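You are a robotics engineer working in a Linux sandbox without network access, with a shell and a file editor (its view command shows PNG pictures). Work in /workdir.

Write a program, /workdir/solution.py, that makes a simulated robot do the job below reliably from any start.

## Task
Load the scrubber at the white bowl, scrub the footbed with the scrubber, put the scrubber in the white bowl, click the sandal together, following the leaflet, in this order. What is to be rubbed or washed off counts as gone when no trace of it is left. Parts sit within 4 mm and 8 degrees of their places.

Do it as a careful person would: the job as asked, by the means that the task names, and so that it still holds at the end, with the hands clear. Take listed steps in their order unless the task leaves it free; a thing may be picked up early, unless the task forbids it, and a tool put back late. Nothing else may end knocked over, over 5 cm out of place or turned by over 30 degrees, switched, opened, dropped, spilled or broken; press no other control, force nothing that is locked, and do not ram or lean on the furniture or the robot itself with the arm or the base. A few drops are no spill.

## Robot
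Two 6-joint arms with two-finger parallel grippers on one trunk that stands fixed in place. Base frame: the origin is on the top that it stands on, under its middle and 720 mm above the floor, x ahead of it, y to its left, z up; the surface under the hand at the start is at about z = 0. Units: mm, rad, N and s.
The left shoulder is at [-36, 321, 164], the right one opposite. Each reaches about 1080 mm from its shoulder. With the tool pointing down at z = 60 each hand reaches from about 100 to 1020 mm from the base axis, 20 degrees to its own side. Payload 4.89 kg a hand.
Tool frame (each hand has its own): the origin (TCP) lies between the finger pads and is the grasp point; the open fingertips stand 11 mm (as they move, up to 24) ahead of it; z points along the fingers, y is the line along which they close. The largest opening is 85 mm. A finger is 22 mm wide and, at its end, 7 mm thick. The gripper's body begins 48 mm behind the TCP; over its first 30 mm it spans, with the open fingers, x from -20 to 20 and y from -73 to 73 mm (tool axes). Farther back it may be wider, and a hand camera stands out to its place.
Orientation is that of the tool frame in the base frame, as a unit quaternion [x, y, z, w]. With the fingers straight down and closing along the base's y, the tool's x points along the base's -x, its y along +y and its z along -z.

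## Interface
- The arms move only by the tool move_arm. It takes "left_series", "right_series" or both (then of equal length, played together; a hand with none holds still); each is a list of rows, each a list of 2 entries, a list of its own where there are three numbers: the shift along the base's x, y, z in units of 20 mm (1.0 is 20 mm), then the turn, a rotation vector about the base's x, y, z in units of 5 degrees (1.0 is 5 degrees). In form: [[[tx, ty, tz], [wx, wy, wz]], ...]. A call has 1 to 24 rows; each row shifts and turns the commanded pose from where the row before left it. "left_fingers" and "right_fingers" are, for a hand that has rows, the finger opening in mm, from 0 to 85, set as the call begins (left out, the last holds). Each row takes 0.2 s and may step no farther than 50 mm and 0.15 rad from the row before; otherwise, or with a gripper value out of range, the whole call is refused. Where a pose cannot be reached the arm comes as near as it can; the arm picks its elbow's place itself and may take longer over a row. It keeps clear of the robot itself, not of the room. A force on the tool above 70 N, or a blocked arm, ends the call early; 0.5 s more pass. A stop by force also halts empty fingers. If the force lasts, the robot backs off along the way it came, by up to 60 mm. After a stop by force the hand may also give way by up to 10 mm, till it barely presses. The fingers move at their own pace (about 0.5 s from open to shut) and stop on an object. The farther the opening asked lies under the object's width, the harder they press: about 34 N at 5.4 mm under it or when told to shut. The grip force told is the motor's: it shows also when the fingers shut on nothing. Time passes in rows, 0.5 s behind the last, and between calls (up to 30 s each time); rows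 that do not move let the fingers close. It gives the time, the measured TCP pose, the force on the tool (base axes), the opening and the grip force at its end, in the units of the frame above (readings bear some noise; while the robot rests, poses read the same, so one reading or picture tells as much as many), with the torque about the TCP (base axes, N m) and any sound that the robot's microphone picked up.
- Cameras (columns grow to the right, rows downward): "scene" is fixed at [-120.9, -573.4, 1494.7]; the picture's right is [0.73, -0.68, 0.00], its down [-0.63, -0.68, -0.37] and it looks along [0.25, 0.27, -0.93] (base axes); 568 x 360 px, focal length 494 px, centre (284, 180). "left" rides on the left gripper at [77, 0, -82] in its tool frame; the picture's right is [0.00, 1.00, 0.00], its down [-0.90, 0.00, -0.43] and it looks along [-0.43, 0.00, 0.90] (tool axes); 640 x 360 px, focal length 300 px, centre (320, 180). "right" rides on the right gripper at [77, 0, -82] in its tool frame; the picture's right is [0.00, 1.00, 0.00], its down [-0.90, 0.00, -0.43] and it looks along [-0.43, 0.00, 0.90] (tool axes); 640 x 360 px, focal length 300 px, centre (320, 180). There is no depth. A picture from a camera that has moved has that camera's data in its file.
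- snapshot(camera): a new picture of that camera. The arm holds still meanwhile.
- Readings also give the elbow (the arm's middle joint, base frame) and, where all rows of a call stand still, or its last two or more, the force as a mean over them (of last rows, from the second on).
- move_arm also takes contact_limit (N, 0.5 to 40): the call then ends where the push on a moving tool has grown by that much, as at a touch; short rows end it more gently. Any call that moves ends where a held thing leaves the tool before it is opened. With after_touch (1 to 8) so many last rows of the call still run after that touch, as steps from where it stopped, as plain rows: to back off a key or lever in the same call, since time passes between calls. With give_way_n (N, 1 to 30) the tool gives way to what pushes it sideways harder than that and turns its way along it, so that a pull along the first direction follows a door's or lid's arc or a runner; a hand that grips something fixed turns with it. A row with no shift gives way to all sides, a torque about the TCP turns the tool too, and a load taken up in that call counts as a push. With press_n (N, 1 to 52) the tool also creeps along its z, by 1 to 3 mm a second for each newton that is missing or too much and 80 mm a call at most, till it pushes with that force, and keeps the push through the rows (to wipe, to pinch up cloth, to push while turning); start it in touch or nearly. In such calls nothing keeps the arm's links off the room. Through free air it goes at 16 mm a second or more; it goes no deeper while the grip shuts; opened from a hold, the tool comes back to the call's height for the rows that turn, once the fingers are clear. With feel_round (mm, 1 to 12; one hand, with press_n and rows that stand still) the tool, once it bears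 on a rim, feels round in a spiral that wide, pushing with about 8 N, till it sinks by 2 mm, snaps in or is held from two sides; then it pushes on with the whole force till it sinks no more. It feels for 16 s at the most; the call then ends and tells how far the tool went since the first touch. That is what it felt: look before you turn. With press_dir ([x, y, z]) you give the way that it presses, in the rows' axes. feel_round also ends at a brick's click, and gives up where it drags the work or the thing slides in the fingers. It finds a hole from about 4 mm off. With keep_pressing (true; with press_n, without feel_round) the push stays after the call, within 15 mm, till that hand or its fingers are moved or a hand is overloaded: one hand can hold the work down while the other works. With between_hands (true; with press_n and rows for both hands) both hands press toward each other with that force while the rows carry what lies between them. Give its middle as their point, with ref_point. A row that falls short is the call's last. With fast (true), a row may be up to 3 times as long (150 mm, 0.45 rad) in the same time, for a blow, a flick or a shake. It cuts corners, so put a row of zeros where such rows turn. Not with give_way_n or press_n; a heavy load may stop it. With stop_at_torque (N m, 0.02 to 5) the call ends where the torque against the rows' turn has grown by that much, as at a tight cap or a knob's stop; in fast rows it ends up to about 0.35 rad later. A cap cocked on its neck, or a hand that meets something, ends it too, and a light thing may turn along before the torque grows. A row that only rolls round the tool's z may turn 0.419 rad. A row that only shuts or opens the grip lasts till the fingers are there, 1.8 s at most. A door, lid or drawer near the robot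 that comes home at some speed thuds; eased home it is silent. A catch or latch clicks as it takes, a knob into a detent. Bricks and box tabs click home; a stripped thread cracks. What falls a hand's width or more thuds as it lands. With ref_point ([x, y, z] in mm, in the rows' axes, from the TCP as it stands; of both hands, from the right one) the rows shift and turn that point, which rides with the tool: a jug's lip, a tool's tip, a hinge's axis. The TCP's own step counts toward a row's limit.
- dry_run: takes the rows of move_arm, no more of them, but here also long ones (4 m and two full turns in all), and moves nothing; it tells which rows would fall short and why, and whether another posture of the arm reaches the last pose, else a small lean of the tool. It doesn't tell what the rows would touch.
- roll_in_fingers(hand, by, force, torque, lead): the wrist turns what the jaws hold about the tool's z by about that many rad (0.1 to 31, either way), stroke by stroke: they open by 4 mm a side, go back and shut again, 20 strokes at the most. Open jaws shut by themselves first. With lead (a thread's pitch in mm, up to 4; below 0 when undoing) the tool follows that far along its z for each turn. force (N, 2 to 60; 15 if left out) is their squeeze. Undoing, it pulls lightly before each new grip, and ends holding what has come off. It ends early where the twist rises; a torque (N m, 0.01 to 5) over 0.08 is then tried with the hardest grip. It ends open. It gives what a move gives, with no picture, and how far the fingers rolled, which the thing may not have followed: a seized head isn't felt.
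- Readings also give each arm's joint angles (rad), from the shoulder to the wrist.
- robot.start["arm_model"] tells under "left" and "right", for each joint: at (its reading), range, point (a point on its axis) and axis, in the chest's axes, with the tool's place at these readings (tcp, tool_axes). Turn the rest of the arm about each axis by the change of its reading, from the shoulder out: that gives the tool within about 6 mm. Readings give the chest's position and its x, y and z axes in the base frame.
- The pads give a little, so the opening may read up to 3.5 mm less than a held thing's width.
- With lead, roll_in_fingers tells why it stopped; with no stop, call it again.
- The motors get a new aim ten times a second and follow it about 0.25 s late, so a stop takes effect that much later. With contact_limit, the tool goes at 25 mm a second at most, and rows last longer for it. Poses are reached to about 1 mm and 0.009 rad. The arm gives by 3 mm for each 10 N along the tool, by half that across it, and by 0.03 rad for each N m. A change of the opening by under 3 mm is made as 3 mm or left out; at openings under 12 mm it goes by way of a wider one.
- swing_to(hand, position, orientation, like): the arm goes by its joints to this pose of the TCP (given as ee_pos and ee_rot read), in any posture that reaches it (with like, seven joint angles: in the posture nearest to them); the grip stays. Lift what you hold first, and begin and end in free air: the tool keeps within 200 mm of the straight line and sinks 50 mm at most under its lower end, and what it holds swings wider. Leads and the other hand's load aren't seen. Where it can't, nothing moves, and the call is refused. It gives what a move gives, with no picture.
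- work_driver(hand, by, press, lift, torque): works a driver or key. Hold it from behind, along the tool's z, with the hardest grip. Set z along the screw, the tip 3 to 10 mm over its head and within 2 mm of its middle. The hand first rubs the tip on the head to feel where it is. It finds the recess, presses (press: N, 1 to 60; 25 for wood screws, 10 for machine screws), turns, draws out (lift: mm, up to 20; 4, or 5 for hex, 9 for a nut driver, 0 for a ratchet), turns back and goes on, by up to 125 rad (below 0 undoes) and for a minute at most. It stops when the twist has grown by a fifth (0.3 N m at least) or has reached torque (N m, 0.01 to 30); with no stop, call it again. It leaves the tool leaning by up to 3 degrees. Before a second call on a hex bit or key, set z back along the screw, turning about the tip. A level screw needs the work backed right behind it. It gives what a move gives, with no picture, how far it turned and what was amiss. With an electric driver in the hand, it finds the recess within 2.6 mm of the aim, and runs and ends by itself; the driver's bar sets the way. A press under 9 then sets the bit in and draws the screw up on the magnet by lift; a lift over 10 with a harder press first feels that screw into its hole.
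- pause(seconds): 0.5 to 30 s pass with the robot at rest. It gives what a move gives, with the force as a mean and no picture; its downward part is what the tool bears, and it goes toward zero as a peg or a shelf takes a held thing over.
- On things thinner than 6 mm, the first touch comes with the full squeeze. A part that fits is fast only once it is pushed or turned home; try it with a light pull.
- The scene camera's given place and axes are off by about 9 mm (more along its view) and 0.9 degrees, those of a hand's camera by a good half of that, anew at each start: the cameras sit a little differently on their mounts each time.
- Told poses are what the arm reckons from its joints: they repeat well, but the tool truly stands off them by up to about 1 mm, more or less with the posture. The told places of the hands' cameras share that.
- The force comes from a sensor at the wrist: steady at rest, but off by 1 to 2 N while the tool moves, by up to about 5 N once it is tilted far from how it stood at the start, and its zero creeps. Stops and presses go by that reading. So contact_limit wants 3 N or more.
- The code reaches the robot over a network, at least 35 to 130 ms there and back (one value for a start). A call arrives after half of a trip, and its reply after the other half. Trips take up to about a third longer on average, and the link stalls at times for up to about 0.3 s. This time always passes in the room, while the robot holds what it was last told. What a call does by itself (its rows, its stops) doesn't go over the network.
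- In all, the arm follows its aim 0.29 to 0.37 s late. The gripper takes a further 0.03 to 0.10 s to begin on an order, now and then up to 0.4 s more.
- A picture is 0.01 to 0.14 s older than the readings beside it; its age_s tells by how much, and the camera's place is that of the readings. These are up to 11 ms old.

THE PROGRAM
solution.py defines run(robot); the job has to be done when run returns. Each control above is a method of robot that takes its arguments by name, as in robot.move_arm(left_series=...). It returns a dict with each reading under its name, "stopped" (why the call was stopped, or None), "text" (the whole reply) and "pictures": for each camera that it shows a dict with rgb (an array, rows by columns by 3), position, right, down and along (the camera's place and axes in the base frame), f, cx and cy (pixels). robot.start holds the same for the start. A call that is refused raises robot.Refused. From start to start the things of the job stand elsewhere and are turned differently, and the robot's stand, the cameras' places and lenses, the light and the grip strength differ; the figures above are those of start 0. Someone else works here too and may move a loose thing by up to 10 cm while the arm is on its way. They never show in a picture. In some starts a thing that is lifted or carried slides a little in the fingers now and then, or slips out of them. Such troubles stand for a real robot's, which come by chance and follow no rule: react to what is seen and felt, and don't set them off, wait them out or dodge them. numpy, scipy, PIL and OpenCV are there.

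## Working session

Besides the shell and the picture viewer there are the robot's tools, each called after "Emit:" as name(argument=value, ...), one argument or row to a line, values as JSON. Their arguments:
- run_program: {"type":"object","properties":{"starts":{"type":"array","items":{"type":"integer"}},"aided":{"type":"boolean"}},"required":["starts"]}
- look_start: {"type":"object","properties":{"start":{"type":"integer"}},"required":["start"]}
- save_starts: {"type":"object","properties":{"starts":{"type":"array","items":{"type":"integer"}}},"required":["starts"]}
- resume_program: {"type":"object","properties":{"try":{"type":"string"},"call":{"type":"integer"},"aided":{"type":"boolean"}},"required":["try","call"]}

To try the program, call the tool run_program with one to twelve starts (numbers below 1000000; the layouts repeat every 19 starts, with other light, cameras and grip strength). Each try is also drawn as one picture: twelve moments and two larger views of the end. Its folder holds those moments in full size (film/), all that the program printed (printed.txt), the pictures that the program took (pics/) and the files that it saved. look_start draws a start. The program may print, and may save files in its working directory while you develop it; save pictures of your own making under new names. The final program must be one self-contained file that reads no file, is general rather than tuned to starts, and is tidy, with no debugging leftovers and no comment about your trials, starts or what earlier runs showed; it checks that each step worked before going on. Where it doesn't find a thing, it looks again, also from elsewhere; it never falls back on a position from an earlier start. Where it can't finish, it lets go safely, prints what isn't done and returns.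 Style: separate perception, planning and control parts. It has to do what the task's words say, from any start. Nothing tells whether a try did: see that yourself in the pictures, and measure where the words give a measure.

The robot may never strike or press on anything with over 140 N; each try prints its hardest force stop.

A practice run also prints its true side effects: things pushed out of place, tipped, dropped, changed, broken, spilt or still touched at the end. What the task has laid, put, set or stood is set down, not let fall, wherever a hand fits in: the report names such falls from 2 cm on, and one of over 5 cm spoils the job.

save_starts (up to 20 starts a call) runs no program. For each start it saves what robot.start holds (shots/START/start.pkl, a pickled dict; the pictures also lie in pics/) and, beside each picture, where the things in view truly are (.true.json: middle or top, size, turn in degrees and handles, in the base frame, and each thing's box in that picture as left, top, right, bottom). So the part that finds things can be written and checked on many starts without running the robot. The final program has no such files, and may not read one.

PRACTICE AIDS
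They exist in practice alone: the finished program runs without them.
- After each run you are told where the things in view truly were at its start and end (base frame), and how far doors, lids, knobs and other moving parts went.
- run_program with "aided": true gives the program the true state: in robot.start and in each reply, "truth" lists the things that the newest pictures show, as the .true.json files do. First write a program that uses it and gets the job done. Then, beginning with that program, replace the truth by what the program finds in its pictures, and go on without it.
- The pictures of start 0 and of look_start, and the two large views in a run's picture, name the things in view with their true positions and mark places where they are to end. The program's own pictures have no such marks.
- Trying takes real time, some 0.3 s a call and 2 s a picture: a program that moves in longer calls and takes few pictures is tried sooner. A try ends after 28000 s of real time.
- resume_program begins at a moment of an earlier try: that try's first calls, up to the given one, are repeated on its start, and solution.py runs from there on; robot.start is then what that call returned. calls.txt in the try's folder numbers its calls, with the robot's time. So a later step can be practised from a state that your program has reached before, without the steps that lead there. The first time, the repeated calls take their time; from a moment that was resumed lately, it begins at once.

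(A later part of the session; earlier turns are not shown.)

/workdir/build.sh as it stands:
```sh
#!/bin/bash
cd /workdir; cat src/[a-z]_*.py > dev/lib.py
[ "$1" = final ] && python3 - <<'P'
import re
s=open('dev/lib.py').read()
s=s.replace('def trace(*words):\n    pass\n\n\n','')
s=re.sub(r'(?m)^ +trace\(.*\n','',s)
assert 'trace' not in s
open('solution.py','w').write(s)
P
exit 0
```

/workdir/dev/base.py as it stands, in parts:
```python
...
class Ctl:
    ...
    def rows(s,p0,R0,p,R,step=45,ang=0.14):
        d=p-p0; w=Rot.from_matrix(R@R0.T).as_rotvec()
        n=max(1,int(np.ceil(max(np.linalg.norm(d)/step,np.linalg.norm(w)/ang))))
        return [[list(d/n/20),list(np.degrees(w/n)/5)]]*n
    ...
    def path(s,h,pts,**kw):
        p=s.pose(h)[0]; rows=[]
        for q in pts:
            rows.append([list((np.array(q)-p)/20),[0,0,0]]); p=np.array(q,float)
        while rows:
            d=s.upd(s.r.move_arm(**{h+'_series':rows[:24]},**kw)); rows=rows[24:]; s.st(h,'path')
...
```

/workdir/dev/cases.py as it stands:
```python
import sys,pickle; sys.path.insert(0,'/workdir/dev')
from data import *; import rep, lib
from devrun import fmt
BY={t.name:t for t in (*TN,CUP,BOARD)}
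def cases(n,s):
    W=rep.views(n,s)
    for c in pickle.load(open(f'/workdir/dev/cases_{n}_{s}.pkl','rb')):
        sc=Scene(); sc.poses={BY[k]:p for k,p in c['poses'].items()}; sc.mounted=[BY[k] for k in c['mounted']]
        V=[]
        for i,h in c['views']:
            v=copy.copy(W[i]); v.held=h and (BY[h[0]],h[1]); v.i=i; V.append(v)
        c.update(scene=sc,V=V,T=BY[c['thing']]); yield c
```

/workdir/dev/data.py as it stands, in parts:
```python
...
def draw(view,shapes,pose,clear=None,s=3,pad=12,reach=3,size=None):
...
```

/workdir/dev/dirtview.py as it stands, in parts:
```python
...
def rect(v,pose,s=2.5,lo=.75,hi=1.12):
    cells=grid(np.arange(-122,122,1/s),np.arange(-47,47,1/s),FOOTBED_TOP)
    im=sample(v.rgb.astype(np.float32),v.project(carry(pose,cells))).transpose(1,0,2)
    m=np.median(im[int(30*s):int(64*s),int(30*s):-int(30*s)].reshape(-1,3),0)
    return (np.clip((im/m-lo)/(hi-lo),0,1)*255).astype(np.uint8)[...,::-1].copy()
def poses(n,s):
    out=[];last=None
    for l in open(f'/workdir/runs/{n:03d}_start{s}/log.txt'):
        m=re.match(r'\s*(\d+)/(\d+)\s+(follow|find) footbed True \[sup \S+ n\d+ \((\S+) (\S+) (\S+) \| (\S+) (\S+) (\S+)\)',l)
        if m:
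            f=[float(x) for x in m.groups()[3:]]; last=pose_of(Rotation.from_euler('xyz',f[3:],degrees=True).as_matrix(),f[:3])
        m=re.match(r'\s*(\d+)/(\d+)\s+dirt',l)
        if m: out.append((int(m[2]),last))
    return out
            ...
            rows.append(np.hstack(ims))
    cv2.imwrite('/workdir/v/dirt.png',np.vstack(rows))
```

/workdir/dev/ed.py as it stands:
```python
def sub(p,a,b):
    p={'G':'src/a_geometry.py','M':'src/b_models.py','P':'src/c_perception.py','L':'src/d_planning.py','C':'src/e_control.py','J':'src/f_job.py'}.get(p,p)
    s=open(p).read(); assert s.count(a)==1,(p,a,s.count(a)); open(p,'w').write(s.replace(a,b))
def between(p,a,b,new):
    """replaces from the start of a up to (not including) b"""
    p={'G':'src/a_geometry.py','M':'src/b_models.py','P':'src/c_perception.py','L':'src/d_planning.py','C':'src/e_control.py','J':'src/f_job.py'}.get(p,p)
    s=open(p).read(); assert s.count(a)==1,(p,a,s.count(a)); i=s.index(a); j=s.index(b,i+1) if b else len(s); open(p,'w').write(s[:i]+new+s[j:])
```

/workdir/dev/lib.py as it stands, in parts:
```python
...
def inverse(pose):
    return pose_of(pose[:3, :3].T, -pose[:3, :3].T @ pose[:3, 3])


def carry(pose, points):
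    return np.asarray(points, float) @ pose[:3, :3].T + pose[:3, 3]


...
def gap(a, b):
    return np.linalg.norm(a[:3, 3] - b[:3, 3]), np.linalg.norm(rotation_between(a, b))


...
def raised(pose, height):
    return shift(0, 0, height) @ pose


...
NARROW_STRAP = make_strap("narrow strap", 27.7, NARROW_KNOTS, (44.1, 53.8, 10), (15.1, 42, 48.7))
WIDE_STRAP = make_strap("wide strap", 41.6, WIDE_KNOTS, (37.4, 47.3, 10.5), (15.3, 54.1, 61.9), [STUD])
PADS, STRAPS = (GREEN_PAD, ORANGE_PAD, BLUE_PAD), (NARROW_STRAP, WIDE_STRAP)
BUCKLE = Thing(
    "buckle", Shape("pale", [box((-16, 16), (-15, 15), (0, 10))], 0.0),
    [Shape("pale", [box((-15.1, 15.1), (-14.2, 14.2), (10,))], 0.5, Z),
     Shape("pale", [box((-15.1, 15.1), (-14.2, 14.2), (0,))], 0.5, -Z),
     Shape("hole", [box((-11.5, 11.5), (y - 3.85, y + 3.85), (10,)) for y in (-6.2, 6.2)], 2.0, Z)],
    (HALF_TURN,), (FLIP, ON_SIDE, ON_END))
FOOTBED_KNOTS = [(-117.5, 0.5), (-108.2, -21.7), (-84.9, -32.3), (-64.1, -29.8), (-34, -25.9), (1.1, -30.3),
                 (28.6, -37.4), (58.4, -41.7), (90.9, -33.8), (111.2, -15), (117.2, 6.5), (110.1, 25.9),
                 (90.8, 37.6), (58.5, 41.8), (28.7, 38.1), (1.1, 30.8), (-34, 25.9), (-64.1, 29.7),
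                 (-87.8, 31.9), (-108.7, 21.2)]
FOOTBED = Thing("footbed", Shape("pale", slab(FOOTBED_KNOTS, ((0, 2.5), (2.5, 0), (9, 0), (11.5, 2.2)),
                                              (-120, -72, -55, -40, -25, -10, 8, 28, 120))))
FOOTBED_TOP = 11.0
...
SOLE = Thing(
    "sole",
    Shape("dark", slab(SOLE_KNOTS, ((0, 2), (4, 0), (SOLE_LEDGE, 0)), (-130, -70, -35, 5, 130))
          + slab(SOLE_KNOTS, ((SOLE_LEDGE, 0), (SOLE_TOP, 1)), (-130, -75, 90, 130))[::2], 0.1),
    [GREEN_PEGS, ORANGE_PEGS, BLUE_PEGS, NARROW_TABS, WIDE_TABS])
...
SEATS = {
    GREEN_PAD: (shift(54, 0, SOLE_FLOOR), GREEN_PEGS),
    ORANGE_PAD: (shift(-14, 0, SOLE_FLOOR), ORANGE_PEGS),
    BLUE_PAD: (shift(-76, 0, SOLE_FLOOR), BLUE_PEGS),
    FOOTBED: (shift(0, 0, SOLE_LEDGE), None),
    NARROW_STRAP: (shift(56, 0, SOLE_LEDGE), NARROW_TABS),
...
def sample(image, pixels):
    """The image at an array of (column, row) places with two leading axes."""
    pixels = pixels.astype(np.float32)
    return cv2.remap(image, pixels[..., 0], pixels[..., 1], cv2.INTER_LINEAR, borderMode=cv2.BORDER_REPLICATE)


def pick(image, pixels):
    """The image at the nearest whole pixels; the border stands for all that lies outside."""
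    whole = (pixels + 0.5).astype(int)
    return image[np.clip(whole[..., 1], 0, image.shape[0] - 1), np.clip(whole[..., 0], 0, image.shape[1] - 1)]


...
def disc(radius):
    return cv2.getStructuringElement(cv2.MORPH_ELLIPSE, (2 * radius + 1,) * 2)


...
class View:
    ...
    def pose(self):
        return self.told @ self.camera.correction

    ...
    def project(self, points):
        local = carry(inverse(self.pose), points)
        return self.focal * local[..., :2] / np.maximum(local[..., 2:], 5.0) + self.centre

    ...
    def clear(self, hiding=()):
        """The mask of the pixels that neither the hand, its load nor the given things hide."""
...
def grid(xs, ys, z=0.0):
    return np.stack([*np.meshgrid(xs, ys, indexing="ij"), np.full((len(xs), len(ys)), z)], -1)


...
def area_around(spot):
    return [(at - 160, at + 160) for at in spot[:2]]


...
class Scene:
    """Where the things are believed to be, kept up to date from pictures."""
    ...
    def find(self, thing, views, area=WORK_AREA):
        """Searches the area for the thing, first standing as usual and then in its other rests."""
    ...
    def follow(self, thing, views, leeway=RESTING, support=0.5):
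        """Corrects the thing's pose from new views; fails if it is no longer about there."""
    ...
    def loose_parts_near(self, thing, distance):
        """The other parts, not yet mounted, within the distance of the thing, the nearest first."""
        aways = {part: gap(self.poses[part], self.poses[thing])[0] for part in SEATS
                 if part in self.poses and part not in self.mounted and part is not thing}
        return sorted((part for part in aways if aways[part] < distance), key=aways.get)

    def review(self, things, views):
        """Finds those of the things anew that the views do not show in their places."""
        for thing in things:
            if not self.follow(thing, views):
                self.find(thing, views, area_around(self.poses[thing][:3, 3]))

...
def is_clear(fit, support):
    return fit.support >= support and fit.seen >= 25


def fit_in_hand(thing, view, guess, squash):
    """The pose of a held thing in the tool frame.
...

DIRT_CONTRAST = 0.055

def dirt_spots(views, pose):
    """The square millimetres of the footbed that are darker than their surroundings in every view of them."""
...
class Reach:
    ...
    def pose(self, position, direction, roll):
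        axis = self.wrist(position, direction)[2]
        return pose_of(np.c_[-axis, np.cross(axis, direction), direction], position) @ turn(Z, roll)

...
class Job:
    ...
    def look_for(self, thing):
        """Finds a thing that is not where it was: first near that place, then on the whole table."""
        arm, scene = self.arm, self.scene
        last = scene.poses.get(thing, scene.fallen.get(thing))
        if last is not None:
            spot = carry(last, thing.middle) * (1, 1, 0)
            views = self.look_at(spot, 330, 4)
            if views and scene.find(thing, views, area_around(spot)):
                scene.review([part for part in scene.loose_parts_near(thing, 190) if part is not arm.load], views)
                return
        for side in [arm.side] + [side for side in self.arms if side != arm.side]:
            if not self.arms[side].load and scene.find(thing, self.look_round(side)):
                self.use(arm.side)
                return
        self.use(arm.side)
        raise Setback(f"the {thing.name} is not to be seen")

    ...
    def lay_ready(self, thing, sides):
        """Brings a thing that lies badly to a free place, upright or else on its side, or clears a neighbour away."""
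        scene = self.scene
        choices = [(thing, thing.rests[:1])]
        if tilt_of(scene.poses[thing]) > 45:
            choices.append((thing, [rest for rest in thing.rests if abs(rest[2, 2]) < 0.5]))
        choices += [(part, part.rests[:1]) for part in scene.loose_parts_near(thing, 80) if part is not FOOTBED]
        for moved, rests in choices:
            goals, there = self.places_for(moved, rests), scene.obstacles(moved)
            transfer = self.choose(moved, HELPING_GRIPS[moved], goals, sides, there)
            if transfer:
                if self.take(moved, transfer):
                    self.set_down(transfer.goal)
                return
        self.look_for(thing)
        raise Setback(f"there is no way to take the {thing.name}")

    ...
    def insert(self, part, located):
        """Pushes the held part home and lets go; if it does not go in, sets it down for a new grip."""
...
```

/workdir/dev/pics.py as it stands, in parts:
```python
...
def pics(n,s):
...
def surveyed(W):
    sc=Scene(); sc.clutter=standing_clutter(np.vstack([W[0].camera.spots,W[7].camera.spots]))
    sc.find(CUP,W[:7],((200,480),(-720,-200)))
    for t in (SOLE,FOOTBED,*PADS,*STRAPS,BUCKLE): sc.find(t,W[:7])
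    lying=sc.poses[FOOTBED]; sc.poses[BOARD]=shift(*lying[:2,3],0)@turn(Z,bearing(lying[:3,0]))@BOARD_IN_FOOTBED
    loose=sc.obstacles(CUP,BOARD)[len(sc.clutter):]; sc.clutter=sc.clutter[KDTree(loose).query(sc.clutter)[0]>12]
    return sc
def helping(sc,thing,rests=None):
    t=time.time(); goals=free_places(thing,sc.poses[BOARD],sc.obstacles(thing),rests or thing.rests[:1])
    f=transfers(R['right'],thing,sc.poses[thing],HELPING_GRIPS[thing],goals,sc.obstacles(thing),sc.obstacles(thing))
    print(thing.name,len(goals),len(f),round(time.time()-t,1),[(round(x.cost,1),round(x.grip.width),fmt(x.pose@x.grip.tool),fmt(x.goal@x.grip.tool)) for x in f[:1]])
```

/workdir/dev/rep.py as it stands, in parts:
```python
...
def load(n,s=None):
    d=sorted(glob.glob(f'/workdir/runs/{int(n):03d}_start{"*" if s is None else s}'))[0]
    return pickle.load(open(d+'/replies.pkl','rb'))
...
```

View /workdir/v/a.png

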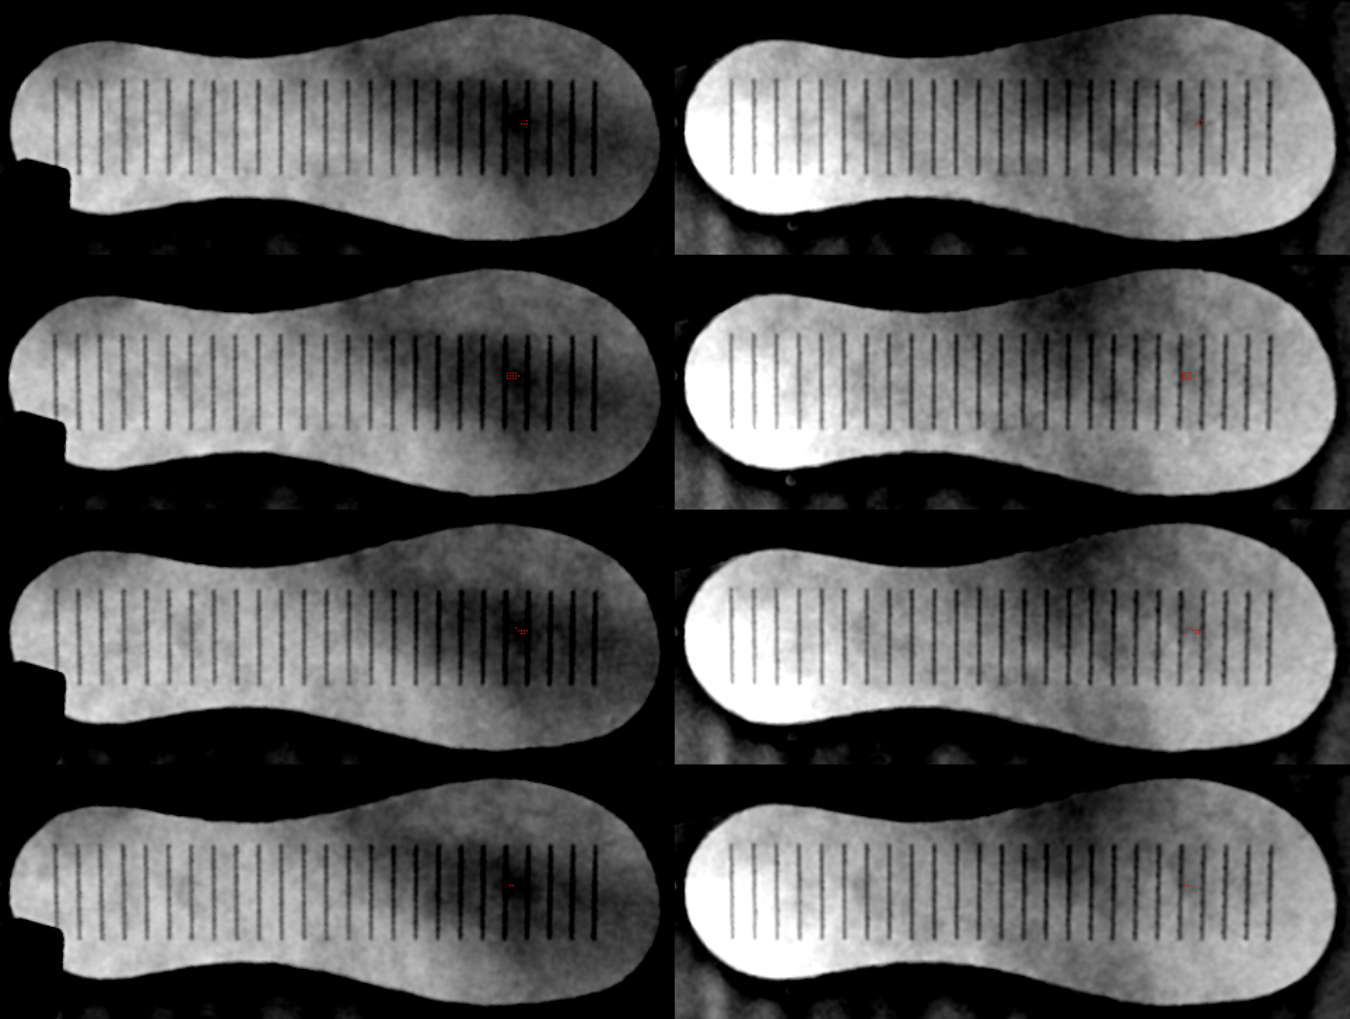

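```bash
cd /workdir; cat dev/dirtcorr.py; grep -H " dirt " runs/*/log.txt | sed 's/runs\///; s/\/log.txt//' | awk '{print $1,$2,$3,$4,$5,$6,$7,$8}' | head -80
```

```text
import sys,re; sys.path.insert(0,'/workdir/dev')
from dirtview import *
cells=grid(np.arange(-120.,121),np.arange(-45.,46),FOOTBED_TOP)
def L(v,p): return np.log(sample(v.rgb.astype(np.float32).mean(2),v.project(carry(p,cells)))+1)
def hp(a,m):
    g=lambda s:cv2.GaussianBlur(a*m,(0,0),s)/(cv2.GaussianBlur(m*1.,(0,0),s)+1e-6)
    return (g(1.5)-g(6))*m
face=np.zeros(cells.shape[:2],np.uint8); cv2.fillPoly(face,[np.round(np.array(FOOTBED_KNOTS)[:,::-1]+(45,120)).astype(np.int32)],1); face=cv2.erode(face,disc(4))
for a in sys.argv[1:]:
    n,s=map(int,a.split(':')); W=rep.views(n,s); P=poses(n,s); p=P[0][1]
    best=max(W[:7],key=lambda v:pick(v.clear(),v.project(carry(p,FOOTBED.skin[::20]))).mean()-np.linalg.norm(v.pose[:3,3]-p[:3,3])/3000)
    B=L(best,p); out=[]
    for k,q in P:
        A=L(W[k],q); prof=A[:,35:56].mean(1); rib=prof<cv2.blur(prof[:,None],(1,9))[:,0]-.01
        rib=np.convolve(rib,np.ones(3),'same')>0
        m=(face*pick(W[k].clear(),W[k].project(carry(q,cells)))*pick(best.clear(),best.project(carry(p,cells)))*(1-rib[:,None]*(np.abs(cells[...,1])<20))).astype(np.float32)
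        b,a_=hp(B,m),hp(A,m); out.append('%.1f%%'%(100*(a_*b).sum()/(b*b).sum()))
    print(s,'share of the dirt pattern left',out)
015_start3: 93/18 dirt view    
015_start3: 96/19 dirt view    
020_start101:120/23 dirt 0 100.0    
020_start102:122/22 dirt 30 98.5 [-52.4, -22.1, 11.0] 
020_start102:160/26 dirt 76 99.0 [13.2, -10.8, 11.0] 
020_start102:198/30 dirt 82 98.5 [6.2, -10.2, 11.0] 
020_start102:236/34 dirt 82 98.8 [39.2, -5.9, 11.0] 
020_start103:121/23 dirt 0 100.0    
020_start104:121/23 dirt 0 100.0    
020_start105:124/23 dirt 0 100.0    
020_start106:118/23 dirt 0 100.0    
021_start107:120/23 dirt 0 100.0    
021_start108:108/23 dirt 0 100.0    
021_start109:117/23 dirt 0 100.0    
021_start110:121/23 dirt 0 100.0    
021_start111:122/23 dirt 0 100.0    
021_start112:119/23 dirt 0 100.0    
021_start113:121/23 dirt 36 100.0 [-75.2, -26.9, 11.0] 
021_start113:143/26 dirt 35 100.0 [-80.2, -26.5, 11.0] 
021_start113:179/31 dirt 21 100.0 [-77.4, -26.1, 11.0] 
021_start113:215/36 dirt 29 100.0 [-60.6, -26.1, 11.0] 
021_start113:251/41 dirt 31 100.0 [-78.7, -26.4, 11.0] 
021_start114:120/23 dirt 0 100.0    
021_start115:120/23 dirt 0 100.0    
021_start116:121/23 dirt 0 100.0    
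021_start117:121/23 dirt 0 100.0    
021_start118:123/23 dirt 23 98.3 [41.3, -2.7, 11.0] 
021_start118:160/28 dirt 44 100.0 [31.7, -28.6, 11.0] 
021_start118:183/31 dirt 24 100.0 [55.2, -26.6, 11.0] 
021_start118:221/36 dirt 0 100.0    
022_start119:152/28 dirt 0 100.0    
022_start123:164/30 dirt 0 100.0    
023_start132:184/33 dirt 0 100.0    
027_start202:122/23 dirt 0 100.0    
027_start207:119/23 dirt 0 100.0    
027_start208:121/23 dirt 0 100.0    
```

```bash
cd /workdir; cat > dev/verify.py <<'E'
"""cleanliness of the footbed in unaided tries: verify.py RUN start..."""
import sys; sys.path.insert(0,'/workdir/dev')
from pics import *
from dirtview import rect
cells=grid(np.arange(-120.,121),np.arange(-45.,46),FOOTBED_TOP)
def L(v,p): return np.log(sample(v.rgb.astype(np.float32).mean(2),v.project(carry(p,cells)))+1)
def hp(a,m):
    g=lambda s:cv2.GaussianBlur(a*m,(0,0),s)/(cv2.GaussianBlur(m*1.,(0,0),s)+1e-6)
    return (g(1.5)-g(6))*m
face=np.zeros(cells.shape[:2],np.uint8); cv2.fillPoly(face,[np.round(np.array(FOOTBED_KNOTS)[:,::-1]+(45,120)).astype(np.int32)],1); face=cv2.erode(face,disc(4))
n=int(sys.argv[1]); rows=[]
for s in map(int,sys.argv[2:]):
    W=pics(n,s); sc=Scene(); sc.find(FOOTBED,W[:7]); p=sc.poses[FOOTBED]
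    best=max(W[:7],key=lambda v:pick(v.clear(),v.project(carry(p,FOOTBED.skin[::20]))).mean()-np.linalg.norm(v.pose[:3,3]-p[:3,3])/3000)
    B=L(best,p); out=[]; c=carry(p,(0,0,11)); keep=[]
    ks=[k for k in range(14,len(W)-1) if all(v.hand=='right' and np.linalg.norm(v.pose[:3,3]+d*v.pose[:3,2]-c)<9 for v,d in((W[k],230),)) and W[k+1].hand=='right' and W[k-1].hand=='left']
    for k in ks:
        V=W[k:k+2]; sc.follow(FOOTBED,V); q=sc.poses[FOOTBED]; spots,seen=dirt_spots(V,q); sh=[]
        for v in V:
            A=L(v,q); prof=A[:,35:56].mean(1); rib=prof<cv2.blur(prof[:,None],(1,9))[:,0]-.01
            rib=np.convolve(rib,np.ones(3),'same')>0
            m=(face*pick(v.clear(),v.project(carry(q,cells)))*pick(best.clear(),best.project(carry(p,cells)))*(1-rib[:,None]*(np.abs(cells[...,1])<20))).astype(np.float32)
            b,a_=hp(B,m),hp(A,m); sh.append(100*(a_*b).sum()/(b*b).sum())
        out.append(f'{len(spots)}mm2/{np.mean(sh):.1f}%'); keep.append((V,q))
    pickle.dump((keep,best,p),open(f'/tmp/dirt_{n}_{s}.pkl','wb'))
    print(s,out)
    if ks:
        im=rect(V[1],q,2.5,.6,1.15); cv2.putText(im,str(s),(2,16),0,.6,(0,255,255),2); rows.append(im)
rows+=[0*rows[0]]*(-len(rows)%3)
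cv2.imwrite('/workdir/v/dirt.png',cv2.resize(np.vstack([np.hstack(rows[i:i+3]) for i in range(0,len(rows),3)]),None,fx=.7,fy=.7,interpolation=cv2.INTER_AREA))
E
python3 dev/verify.py 28 210 211 212 213 214 215 216 217 218 219 220 221
```

```text
210 []
211 []
212 ['0mm2/0.4%']
213 ['12mm2/1.3%', '19mm2/1.8%', '0mm2/1.9%']
214 ['0mm2/1.3%']
215 ['0mm2/0.6%']
216 ['4mm2/2.1%', '13mm2/1.5%', '7mm2/1.7%', '2mm2/1.5%']
217 ['6mm2/0.7%', '0mm2/0.5%']
218 []
219 ['0mm2/2.3%']
220 ['0mm2/0.6%']
221 ['0mm2/1.1%']
```

View /workdir/v/dirt.png

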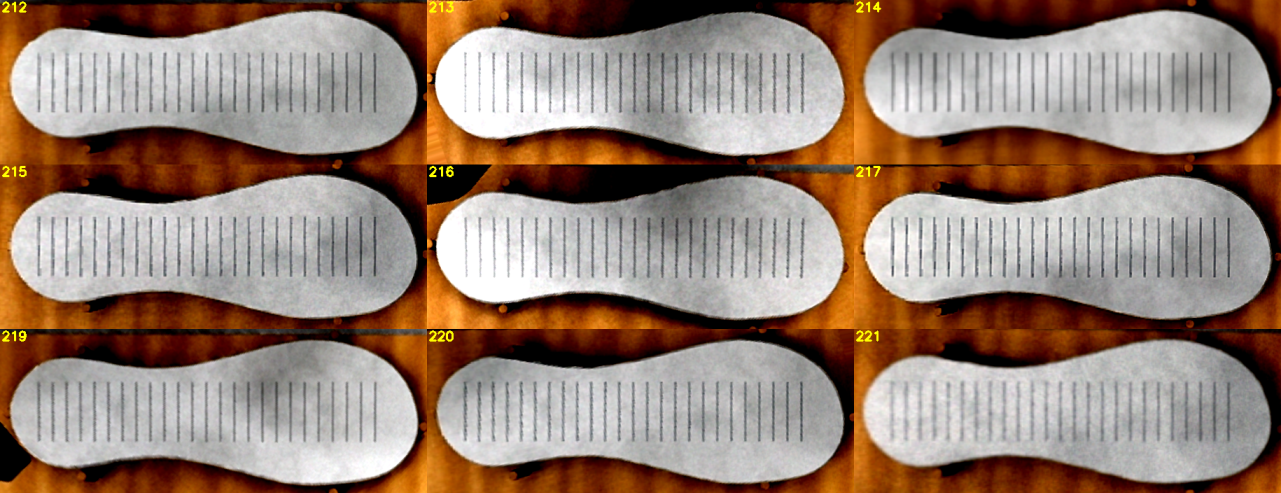

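```bash
cd /workdir; python3 - <<'E'
import sys; sys.path.insert(0,'dev')
from ed import *
sub('dev/verify.py',"if all(v.hand=='right' and np.linalg.norm(v.pose[:3,3]+d*v.pose[:3,2]-c)<9 for v,d in((W[k],230),)) and","if W[k].hand=='right' and min(np.linalg.norm(W[k].pose[:3,3]+d*W[k].pose[:3,2]-c) for d in(230,290))<14 and")
E
python3 dev/verify.py 28 210 211 218;  python3 dev/verify.py 24 200 201 202 203 204 205 206 207 208 209; cat > /tmp/t.py <<'E'
import sys,glob; sys.path.insert(0,'/workdir/dev')
from pics import *
import lib
for f in sorted(glob.glob('/tmp/dirt_*.pkl')):
    keep,best,p=pickle.load(open(f,'rb')); out=[]
    for V,q in keep:
        r=[]
        for c in (.055,.06,.065,.07,.08):
            lib.DIRT_CONTRAST=c; r.append(len(lib.dirt_spots(V,q)[0]))
        out.append(r)
    lib.DIRT_CONTRAST=.07
    print(f[10:-4],out,'dirty:',len(lib.dirt_spots([best],p)[0]))
E
python3 /tmp/t.py
```

```text
210 []
211 ['0mm2/0.3%']
218 ['0mm2/0.7%']
200 ['3mm2/1.9%']
201 ['0mm2/0.8%']
202 ['0mm2/0.7%']
203 ['0mm2/1.3%']
204 ['0mm2/0.4%']
205 ['0mm2/-0.4%']
206 ['0mm2/0.1%']
207 ['0mm2/0.3%']
208 ['0mm2/0.1%']
209 ['0mm2/0.3%']
24_200 [[3, 0, 0, 0, 0]] dirty: 4668
24_201 [[0, 0, 0, 0, 0]] dirty: 4326
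24_202 [[0, 0, 0, 0, 0]] dirty: 4351
24_203 [[0, 0, 0, 0, 0]] dirty: 4341
24_204 [[0, 0, 0, 0, 0]] dirty: 4661
24_205 [[0, 0, 0, 0, 0]] dirty: 4462
24_206 [[0, 0, 0, 0, 0]] dirty: 4639
24_207 [[0, 0, 0, 0, 0]] dirty: 4786
24_208 [[0, 0, 0, 0, 0]] dirty: 4755
24_209 [[0, 0, 0, 0, 0]] dirty: 4592
28_210 [] dirty: 4011
28_211 [[0, 0, 0, 0, 0]] dirty: 4661
28_212 [[0, 0, 0, 0, 0]] dirty: 4626
28_213 [[12, 4, 0, 0, 0], [19, 10, 0, 0, 0], [0, 0, 0, 0, 0]] dirty: 4718
28_214 [[0, 0, 0, 0, 0]] dirty: 4406
28_215 [[0, 0, 0, 0, 0]] dirty: 4692
28_216 [[4, 1, 0, 0, 0], [13, 7, 0, 0, 0], [7, 1, 0, 0, 0], [2, 0, 0, 0, 0]] dirty: 4622
28_217 [[6, 0, 0, 0, 0], [0, 0, 0, 0, 0]] dirty: 4698
28_218 [[0, 0, 0, 0, 0]] dirty: 4086
28_219 [[0, 0, 0, 0, 0]] dirty: 4452
28_220 [[0, 0, 0, 0, 0]] dirty: 4558
28_221 [[0, 0, 0, 0, 0]] dirty: 4429
```

```bash
cd /workdir; cat > /tmp/t.py <<'E'
import sys,glob; sys.path.insert(0,'/workdir/dev')
from pics import *
W=pics(28,210); sc=surveyed(W)
for t,p in sc.poses.items(): print(t.name,fmt(p))
c=carry(sc.poses[FOOTBED],(0,0,11))
for k in range(14,32): 
    v=W[k]; d=(c-v.pose[:3,3])@v.pose[:3,2]; print(k,v.hand,v.call,round(d),np.round(v.pose[:3,3]+d*v.pose[:3,2]-c))
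ims=[W[i].rgb[...,::-1] for i in (0,15,22,23)]
cv2.imwrite('/workdir/v/a.png',np.vstack([np.hstack(ims[:2]),np.hstack(ims[2:4])]))
E
python3 /tmp/t.py
```

```text
cup (308.4 -621.3 2.1 | -0.0 -0.0 -2.5)
sole (237.8 -97.8 -0.2 | -0.0 0.0 89.4)
footbed (254.4 -405.9 16.6 | 0.2 0.1 -86.2)
green pad (431.6 -422.6 8.0 | -0.8 -2.7 144.4)
orange pad (343.0 -513.2 8.0 | -0.7 0.3 160.6)
blue pad (432.0 -537.8 8.0 | 23.7 6.0 -8.1)
narrow strap (373.8 -351.3 7.5 | 0.1 -0.8 94.1)
wide strap (417.1 -324.3 28.7 | -44.2 89.5 51.2)
buckle (340.2 -419.1 7.8 | 1.3 1.9 93.9)
board (322.2 -400.4 0.0 | 0.0 0.0 -86.2)
14 left 60 433 [ 169.  350. -104.]
15 left 68 407 [ 166.  351. -110.]
16 left 78 35 [-45. 596. 149.]
17 left 87 270 [  2. -35.  48.]
18 left 100 97 [  3. -65.  89.]
19 left 109 697 [ 182.  225. -236.]
20 left 117 269 [  2. -35.  49.]
21 left 130 255 [ 2.  4. -5.]
22 right 137 216 [ 1. -2.  0.]
23 right 142 216 [ 1. -3. -1.]
24 left 152 21 [-56. 591. 158.]
25 left 155 -10 [-44. 592. 175.]
26 left 164 412 [  89.  616. -104.]
27 right 172 169 [-15. 416.  -9.]
28 right 175 166 [-18. 307.  -9.]
29 right 178 131 [170. -32.  28.]
30 right 185 102 [161. -40.  29.]
31 right 189 133 [-30. 362. -15.]
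```

View /workdir/v/a.png

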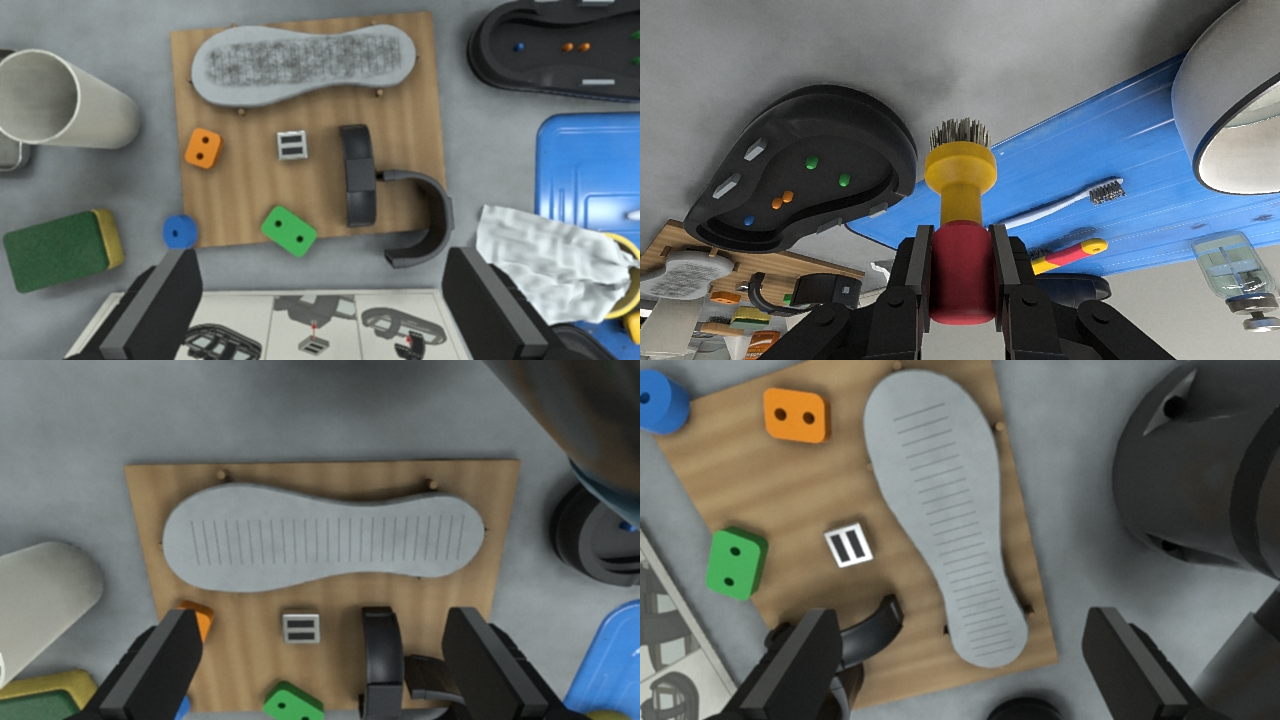

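```bash
cd /workdir; python3 - <<'E'
import sys; sys.path.insert(0,'dev')
from ed import *
sub('P','DIRT_CONTRAST = 0.055','DIRT_CONTRAST = 0.065')
sub('P','''        """The other parts, not yet mounted, within the distance of the thing, the nearest first."""
        aways = {part: gap(self.poses[part], self.poses[thing])[0] for part in SEATS
                 if part in self.poses and part not in self.mounted and part is not thing}
''','''        """The other parts, not yet mounted, within the distance of the thing's skin, the nearest first."""
        skin = KDTree(carry(self.poses[thing], thing.skin))
        aways = {part: skin.query(carry(self.poses[part], part.skin))[0].min() for part in SEATS
                 if part in self.poses and part not in self.mounted and part is not thing}
''')
sub('J','scene.loose_parts_near(thing, 190)','scene.loose_parts_near(thing, 130)')
sub('J','''        choices += [(part, part.rests[:1]) for part in scene.loose_parts_near(thing, 80) if part is not FOOTBED]
''','''        choices += [(part, part.rests[:1]) for part in scene.loose_parts_near(thing, 80) if part is not FOOTBED]
''')
sub('dev/verify.py',"for d in(230,290))<14","for d in(215,230,245,275,290,305))<14")
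E
./build.sh; cat > /tmp/t.py <<'E'
import sys,glob; sys.path.insert(0,'/workdir/dev')
from pics import *
W=pickle.load(open('/tmp/W216.pkl','rb')); sc=surveyed(W)
for t in PADS: sc.poses[t]=sc.poses[SOLE]@SEATS[t][0]; sc.mounted.append(t)
V=W[66:70]
print(sc.find(FOOTBED,V,area_around(sc.poses[FOOTBED][:3,3])), [t.name for t in sc.loose_parts_near(FOOTBED,130)])
sc.review(sc.loose_parts_near(FOOTBED,130),V)
for t,p in sc.poses.items(): print(t.name,fmt(p))
print([t.name for t in sc.loose_parts_near(FOOTBED,80)])
for t in (FOOTBED,NARROW_STRAP,WIDE_STRAP,BUCKLE): helping(sc,t)
E
python3 /tmp/t.py
```

```text
True ['buckle', 'narrow strap', 'wide strap']
cup (309.8 -570.3 3.8 | -0.0 0.0 -15.3)
sole (306.9 -59.9 0.1 | -0.0 -0.0 -85.9)
footbed (227.8 -370.8 16.4 | -1.4 0.0 -90.2)
green pad (310.8 -113.8 10.1 | -0.0 -0.0 -85.9)
orange pad (305.9 -45.9 10.1 | -0.0 -0.0 -85.9)
blue pad (301.5 15.9 10.1 | -0.0 -0.0 -85.9)
narrow strap (321.6 -324.7 8.0 | 1.9 -0.5 92.1)
wide strap (352.2 -236.9 29.9 | 114.6 89.9 19.4)
buckle (313.2 -386.6 8.4 | 0.0 0.0 91.3)
board (296.5 -366.3 0.0 | 0.0 0.0 -88.8)
['narrow strap', 'buckle', 'wide strap']
footbed 30 6 1.1 [(np.float64(10.4), 52, '(228.5 -348.5 41.1 | -178.3 -35.0 88.8)', '(199.0 80.8 24.6 | -180.0 -35.0 -120.0)')]
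narrow strap 132 6 1.5 [(np.float64(5.4), 10, '(370.6 -344.9 35.2 | 172.3 -48.3 97.8)', '(410.3 -456.1 36.9 | 169.6 -47.5 127.7)')]
wide strap 117 96 115.8 [(np.float64(3.7), 10, '(308.0 -261.3 56.6 | -179.8 33.6 -93.2)', '(408.0 -463.4 36.2 | 176.4 -56.4 123.0)')]
buckle 350 72 7.9 [(np.float64(0.7), 30, '(313.2 -386.6 34.0 | -180.0 0.0 91.3)', '(382.5 -460.5 33.5 | 180.0 0.0 150.0)')]
```

```bash
cd /workdir; cp dev/stub.py solution.py; cat > dev/cfg.py <<'E'
SKIP=[]
MAXSB=8
STARTS=[]
QUEUE=[]
E
cat dev/stub.py; cp dev/lib.py dev/lib029.py
```

```text
import sys
sys.path.insert(0,'/workdir/dev')
import devrun
def run(robot): devrun.run(robot)
```

Emit:
run_program(
  starts=[216,214],
  aided=true,
)

```text
start 216: the program ran to its end; ended at 637 s after 432 calls; force stops 0; side effects: none; picture: runs/029_start216/film.png
truly, at the start (base frame, mm): scrubber middle [246.0, 158.0, 43.0], turned -67.0 degrees; white bowl middle [345.0, 284.0, 30.0], turned 106.0 degrees; footbed middle [228.0, -369.0, 22.0], turned -89.0 degrees; black sandal sole middle [307.0, -61.0, 15.0], turned -86.0 degrees; blue heel pad middle [386.0, -475.0, 14.0], turned -89.0 degrees; orange arch pad middle [319.0, -461.0, 14.0], turned -89.0 degrees; green ball pad middle [382.0, -400.0, 14.0], turned -89.0 degrees; wide strap middle [350.0, -270.0, 29.0], turned 78.0 degrees; narrow strap middle [351.0, -321.0, 33.0], turned -89.0 degrees; silver buckle middle [314.0, -387.0, 13.0], turned -89.0 degrees; white wipe middle [475.0, -91.0, 30.0], its own corners [[470.0, -13.0, 26.0], [408.0, -155.0, 2.0], [522.0, -179.0, 0.0], [494.0, -19.0, 24.0]], 58% lying open; black left sandal middle [642.0, -18.0, 40.0], turned 45.0 degrees; yellow hand brush middle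 [520.0, 62.0, 12.0], turned -73.0 degrees; yellow tape roll middle [480.0, -48.0, 15.0], turned -50.0 degrees; steel pump dish middle [630.0, 242.0, 95.0], slid to -0.0 (shut 0.0, open 6.0); steel pump collar middle [630.0, 242.0, 48.0], turned -81.0 degrees
truly, at the end (base frame, mm): scrubber middle [346.0, 282.0, 48.0], turned -32.0 degrees; white bowl middle [346.0, 284.0, 30.0], turned 106.0 degrees; footbed middle [308.0, -60.0, 28.0], turned -86.0 degrees; bowl top [346.0, 284.0, 5.0], turned 106.0 degrees; black sandal sole middle [307.0, -60.0, 15.0], turned -86.0 degrees; wide strap middle [307.0, -56.0, 56.0], turned -86.0 degrees; narrow strap middle [312.0, -115.0, 47.0], turned -86.0 degrees; silver buckle middle [307.0, -56.0, 90.0], turned -86.0 degrees
truly, parts that move: steel pump dish slides from 0 (shut) to 6 (open) mm: -0 at the start, -0 to -0 on the way, -0 at the end
The job is done.

start 214: the program ran to its end; ended at 664 s after 454 calls; force stops 0; side effects: none; picture: runs/029_start214/film.png
truly, at the start (base frame, mm): scrubber middle [252.0, 115.0, 43.0], turned -60.0 degrees; white bowl middle [351.0, 268.0, 30.0], turned 108.0 degrees; footbed middle [245.0, -362.0, 22.0], turned -87.0 degrees; bowl top [351.0, 268.0, 5.0], turned 108.0 degrees; black sandal sole middle [248.0, -42.0, 15.0], turned -18.0 degrees; blue heel pad middle [443.0, -469.0, 13.0], turned 151.0 degrees; orange arch pad middle [343.0, -485.0, 14.0], turned -33.0 degrees; green ball pad middle [464.0, -377.0, 6.0], turned 162.0 degrees; wide strap middle [362.0, -236.0, 42.0], turned -87.0 degrees; narrow strap middle [366.0, -311.0, 33.0], turned -87.0 degrees; silver buckle middle [331.0, -377.0, 13.0], turned -87.0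 degrees; white wipe middle [475.0, -91.0, 30.0], its own corners [[470.0, -13.0, 26.0], [408.0, -155.0, 2.0], [522.0, -179.0, 0.0], [494.0, -19.0, 24.0]], 58% lying open; yellow tape roll middle [480.0, -48.0, 15.0], turned -50.0 degrees; stain remover spray trigger middle [620.0, -841.0, 180.0], turned to -0.0 degrees (shut 0.0, open 20.0); yellow hand brush middle [520.0, 62.0, 12.0], turned -73.0 degrees; horsehair polish brush middle [300.0, -880.0, 19.0], turned -78.0 degrees
truly, at the end (base frame, mm): scrubber middle [350.0, 268.0, 48.0], turned -11.0 degrees; white bowl middle [351.0, 268.0, 30.0], turned 108.0 degrees; footbed middle [252.0, -40.0, 28.0], turned -17.0 degrees; bowl top [351.0, 268.0, 5.0], turned 108.0 degrees; black sandal sole middle [252.0, -40.0, 15.0], turned -17.0 degrees; wide strap middle [247.0, -39.0, 56.0], turned -17.0 degrees; narrow strap middle [305.0, -56.0, 47.0], turned -17.0 degrees; silver buckle middle [247.0, -39.0, 90.0], turned -17.0 degrees; steel pump dish middle [630.0, 242.0, 95.0], slid to -0.0 (shut 0.0, open 6.0)
truly, parts that move: stain remover spray trigger turns from 0 (shut) to 20 (open) degrees: -0 at the start, -0 to -0 on the way, -0 at the end; steel pump dish slides from 0 (shut) to 6 (open) mm: -0 at the start, -0 to -0 on the way, -0 at the end
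The narrow strap is not where it was.
The job is done.
```

```bash
cd /workdir; sed -n 395,428p runs/028_start216/calls.txt | tr '\n' ';'; cat > dev/cfg.py <<'E'
SKIP=['scrub']
MAXSB=8
STARTS=[]
QUEUE=[]
E
cat > /tmp/t.py <<'E'
import sys,glob; sys.path.insert(0,'/workdir/dev')
from pics import *
W=pics(28,214); pickle.dump(W,open('/tmp/W214.pkl','wb'))
print(len(W)); V=W[-36:]
ims=[]
for k,v in enumerate(V):
    im=cv2.resize(v.rgb[...,::-1],(320,180),interpolation=cv2.INTER_AREA); cv2.putText(im,f'{len(W)-36+k} c{v.call}',(2,14),0,.5,(0,255,255),1); ims.append(im)
cv2.imwrite('/workdir/v/a.png',np.vstack([np.hstack(ims[i:i+5]) for i in range(1,36,5)]))
E
python3 /tmp/t.py
```

```text
395 608.4 s snapshot;396 610.8 s move_arm;397 611.7 s move_arm;398 611.8 s snapshot;399 612.8 s move_arm;400 615.4 s move_arm;401 617.0 s move_arm;402 618.5 s move_arm;403 618.5 s dry_run;404 619.9 s move_arm;405 620.8 s move_arm;406 620.9 s snapshot;407 621.0 s dry_run;408 623.7 s move_arm;409 624.6 s move_arm;410 624.7 s snapshot;411 624.9 s dry_run;412 629.4 s move_arm;413 630.3 s move_arm;414 630.4 s snapshot;415 630.5 s dry_run;416 636.1 s move_arm;417 637.2 s move_arm;418 638.1 s move_arm;419 638.2 s snapshot;420 641.5 s move_arm;421 646.7 s move_arm;422 646.8 s dry_run;423 646.9 s dry_run;424 648.5 s dry_run;425 648.6 s dry_run;426 648.7 s dry_run;427 648.8 s dry_run;428 648.9 s dry_run;101
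```

View /workdir/v/a.png

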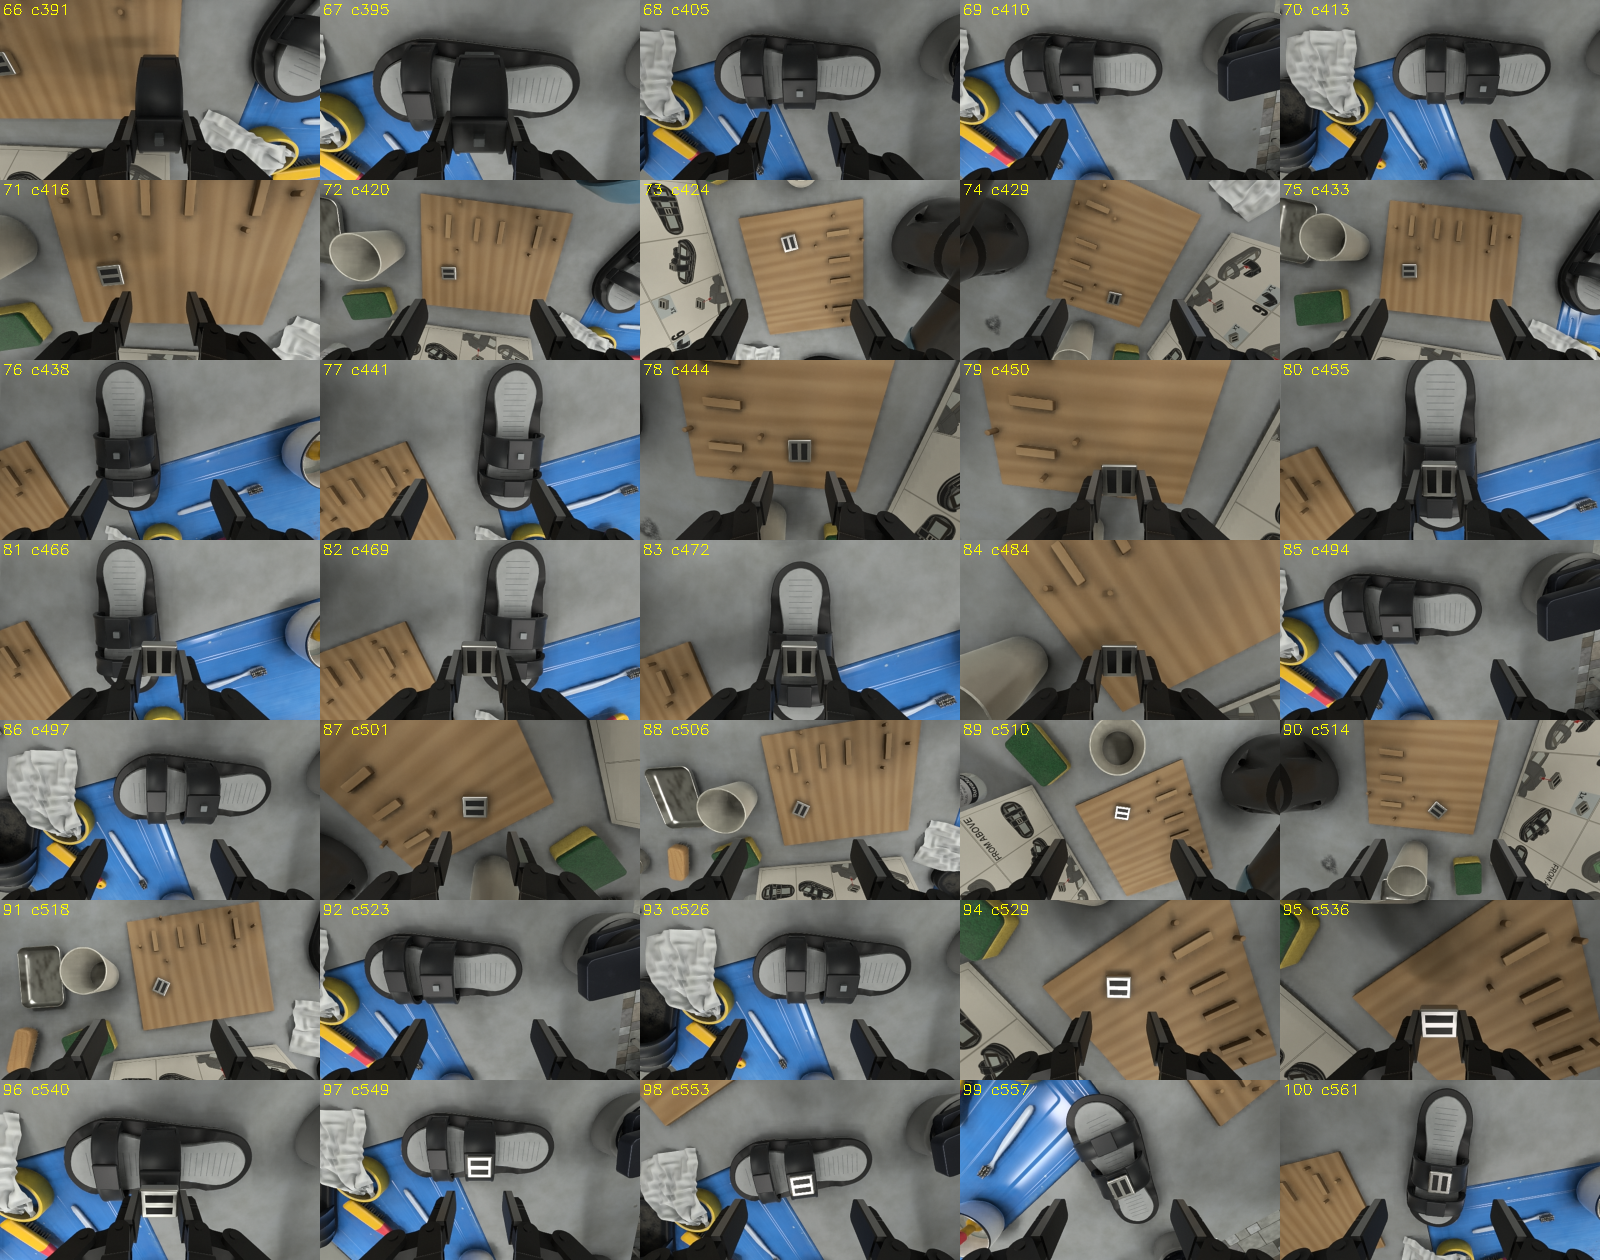

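```bash
cd /workdir; cat > /tmp/t.py <<'E'
import sys,glob; sys.path.insert(0,'/workdir/dev')
from pics import *
W=pickle.load(open('/tmp/W214.pkl','rb')); sc=Scene()
print(sc.find(BUCKLE,W[72:76]),fmt(sc.poses[BUCKLE]))
print(sc.follow(BUCKLE,[W[78]]),fmt(sc.poses[BUCKLE]))
ims=[]
for k in (79,80,81,82,83,84):
    v=W[k]; v.opening=30.; v.cache.pop('hand',None)
    if k==79:
        tool=raised(v.tool,-45); g=inverse(tool)@sc.poses[BUCKLE]; g[1,3]=0; print('guess',fmt(g),fmt(v.tool))
    f=fit_in_hand(BUCKLE,v,g,0.); print(k,fmt(f),fmt(v.tool),fmt(v.tool@f.pose))
    if is_clear(f,.45): g=f.pose
    ims.append(cv2.resize(draw(v,[BUCKLE.body]+BUCKLE.marks,v.tool@g,size=(400,400)),(400,400)))
print(sc.find(BUCKLE,W[88:92]),fmt(sc.poses[BUCKLE]))
cv2.imwrite('/workdir/v/a.png',np.vstack([np.hstack(ims[:3]),np.hstack(ims[3:])]))
E
python3 /tmp/t.py
```

```text
True (344.3 -440.4 7.4 | 1.5 5.6 98.9)
True (344.3 -441.1 7.5 | 1.3 5.2 99.5)
guess (-0.8 0.0 27.0 | -179.9 -9.9 0.1) (345.4 -442.4 79.4 | -178.8 -4.7 99.4)
79 [sup 0.65 n137 (3.6 0.0 22.7 | 179.8 -11.6 0.3) sq0.04] (345.4 -442.4 79.4 | -178.8 -4.7 99.4) (344.0 -437.1 57.1 | 1.0 6.9 99.4)
80 [sup 0.73 n138 (4.0 -0.0 22.2 | 179.9 -11.9 0.2) sq0.04] (250.0 -41.8 127.2 | 179.8 -11.5 162.7) (242.0 -39.3 106.2 | -0.3 0.4 162.4)
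81 [sup 0.63 n135 (2.5 0.1 23.6 | 179.4 -11.6 0.4) sq0.02] (266.9 11.1 170.1 | -179.6 -11.5 162.6) (260.1 13.1 147.5 | -0.1 0.1 162.2)
82 [sup 0.74 n125 (-10.9 0.0 37.1 | 179.3 -22.5 0.3) sq-0.11] (234.1 -92.7 168.7 | -179.6 -11.5 162.6) (237.2 -93.9 130.3 | -0.2 11.0 162.5)
83 [sup 0.76 n121 (-9.8 0.0 37.3 | 179.4 -10.5 0.2) sq-0.11] (246.4 -38.8 145.1 | -179.2 -21.9 162.2) (241.7 -37.8 106.8 | 0.3 -11.4 162.2)
84 [sup 0.74 n121 (-8.0 -0.0 35.1 | 179.9 -10.6 -0.0) sq-0.09] (349.9 -450.0 76.9 | -179.5 -10.5 149.8) (351.0 -451.0 40.9 | 0.4 0.1 149.9)
True (346.8 -447.8 8.0 | 1.9 1.4 149.8)
```

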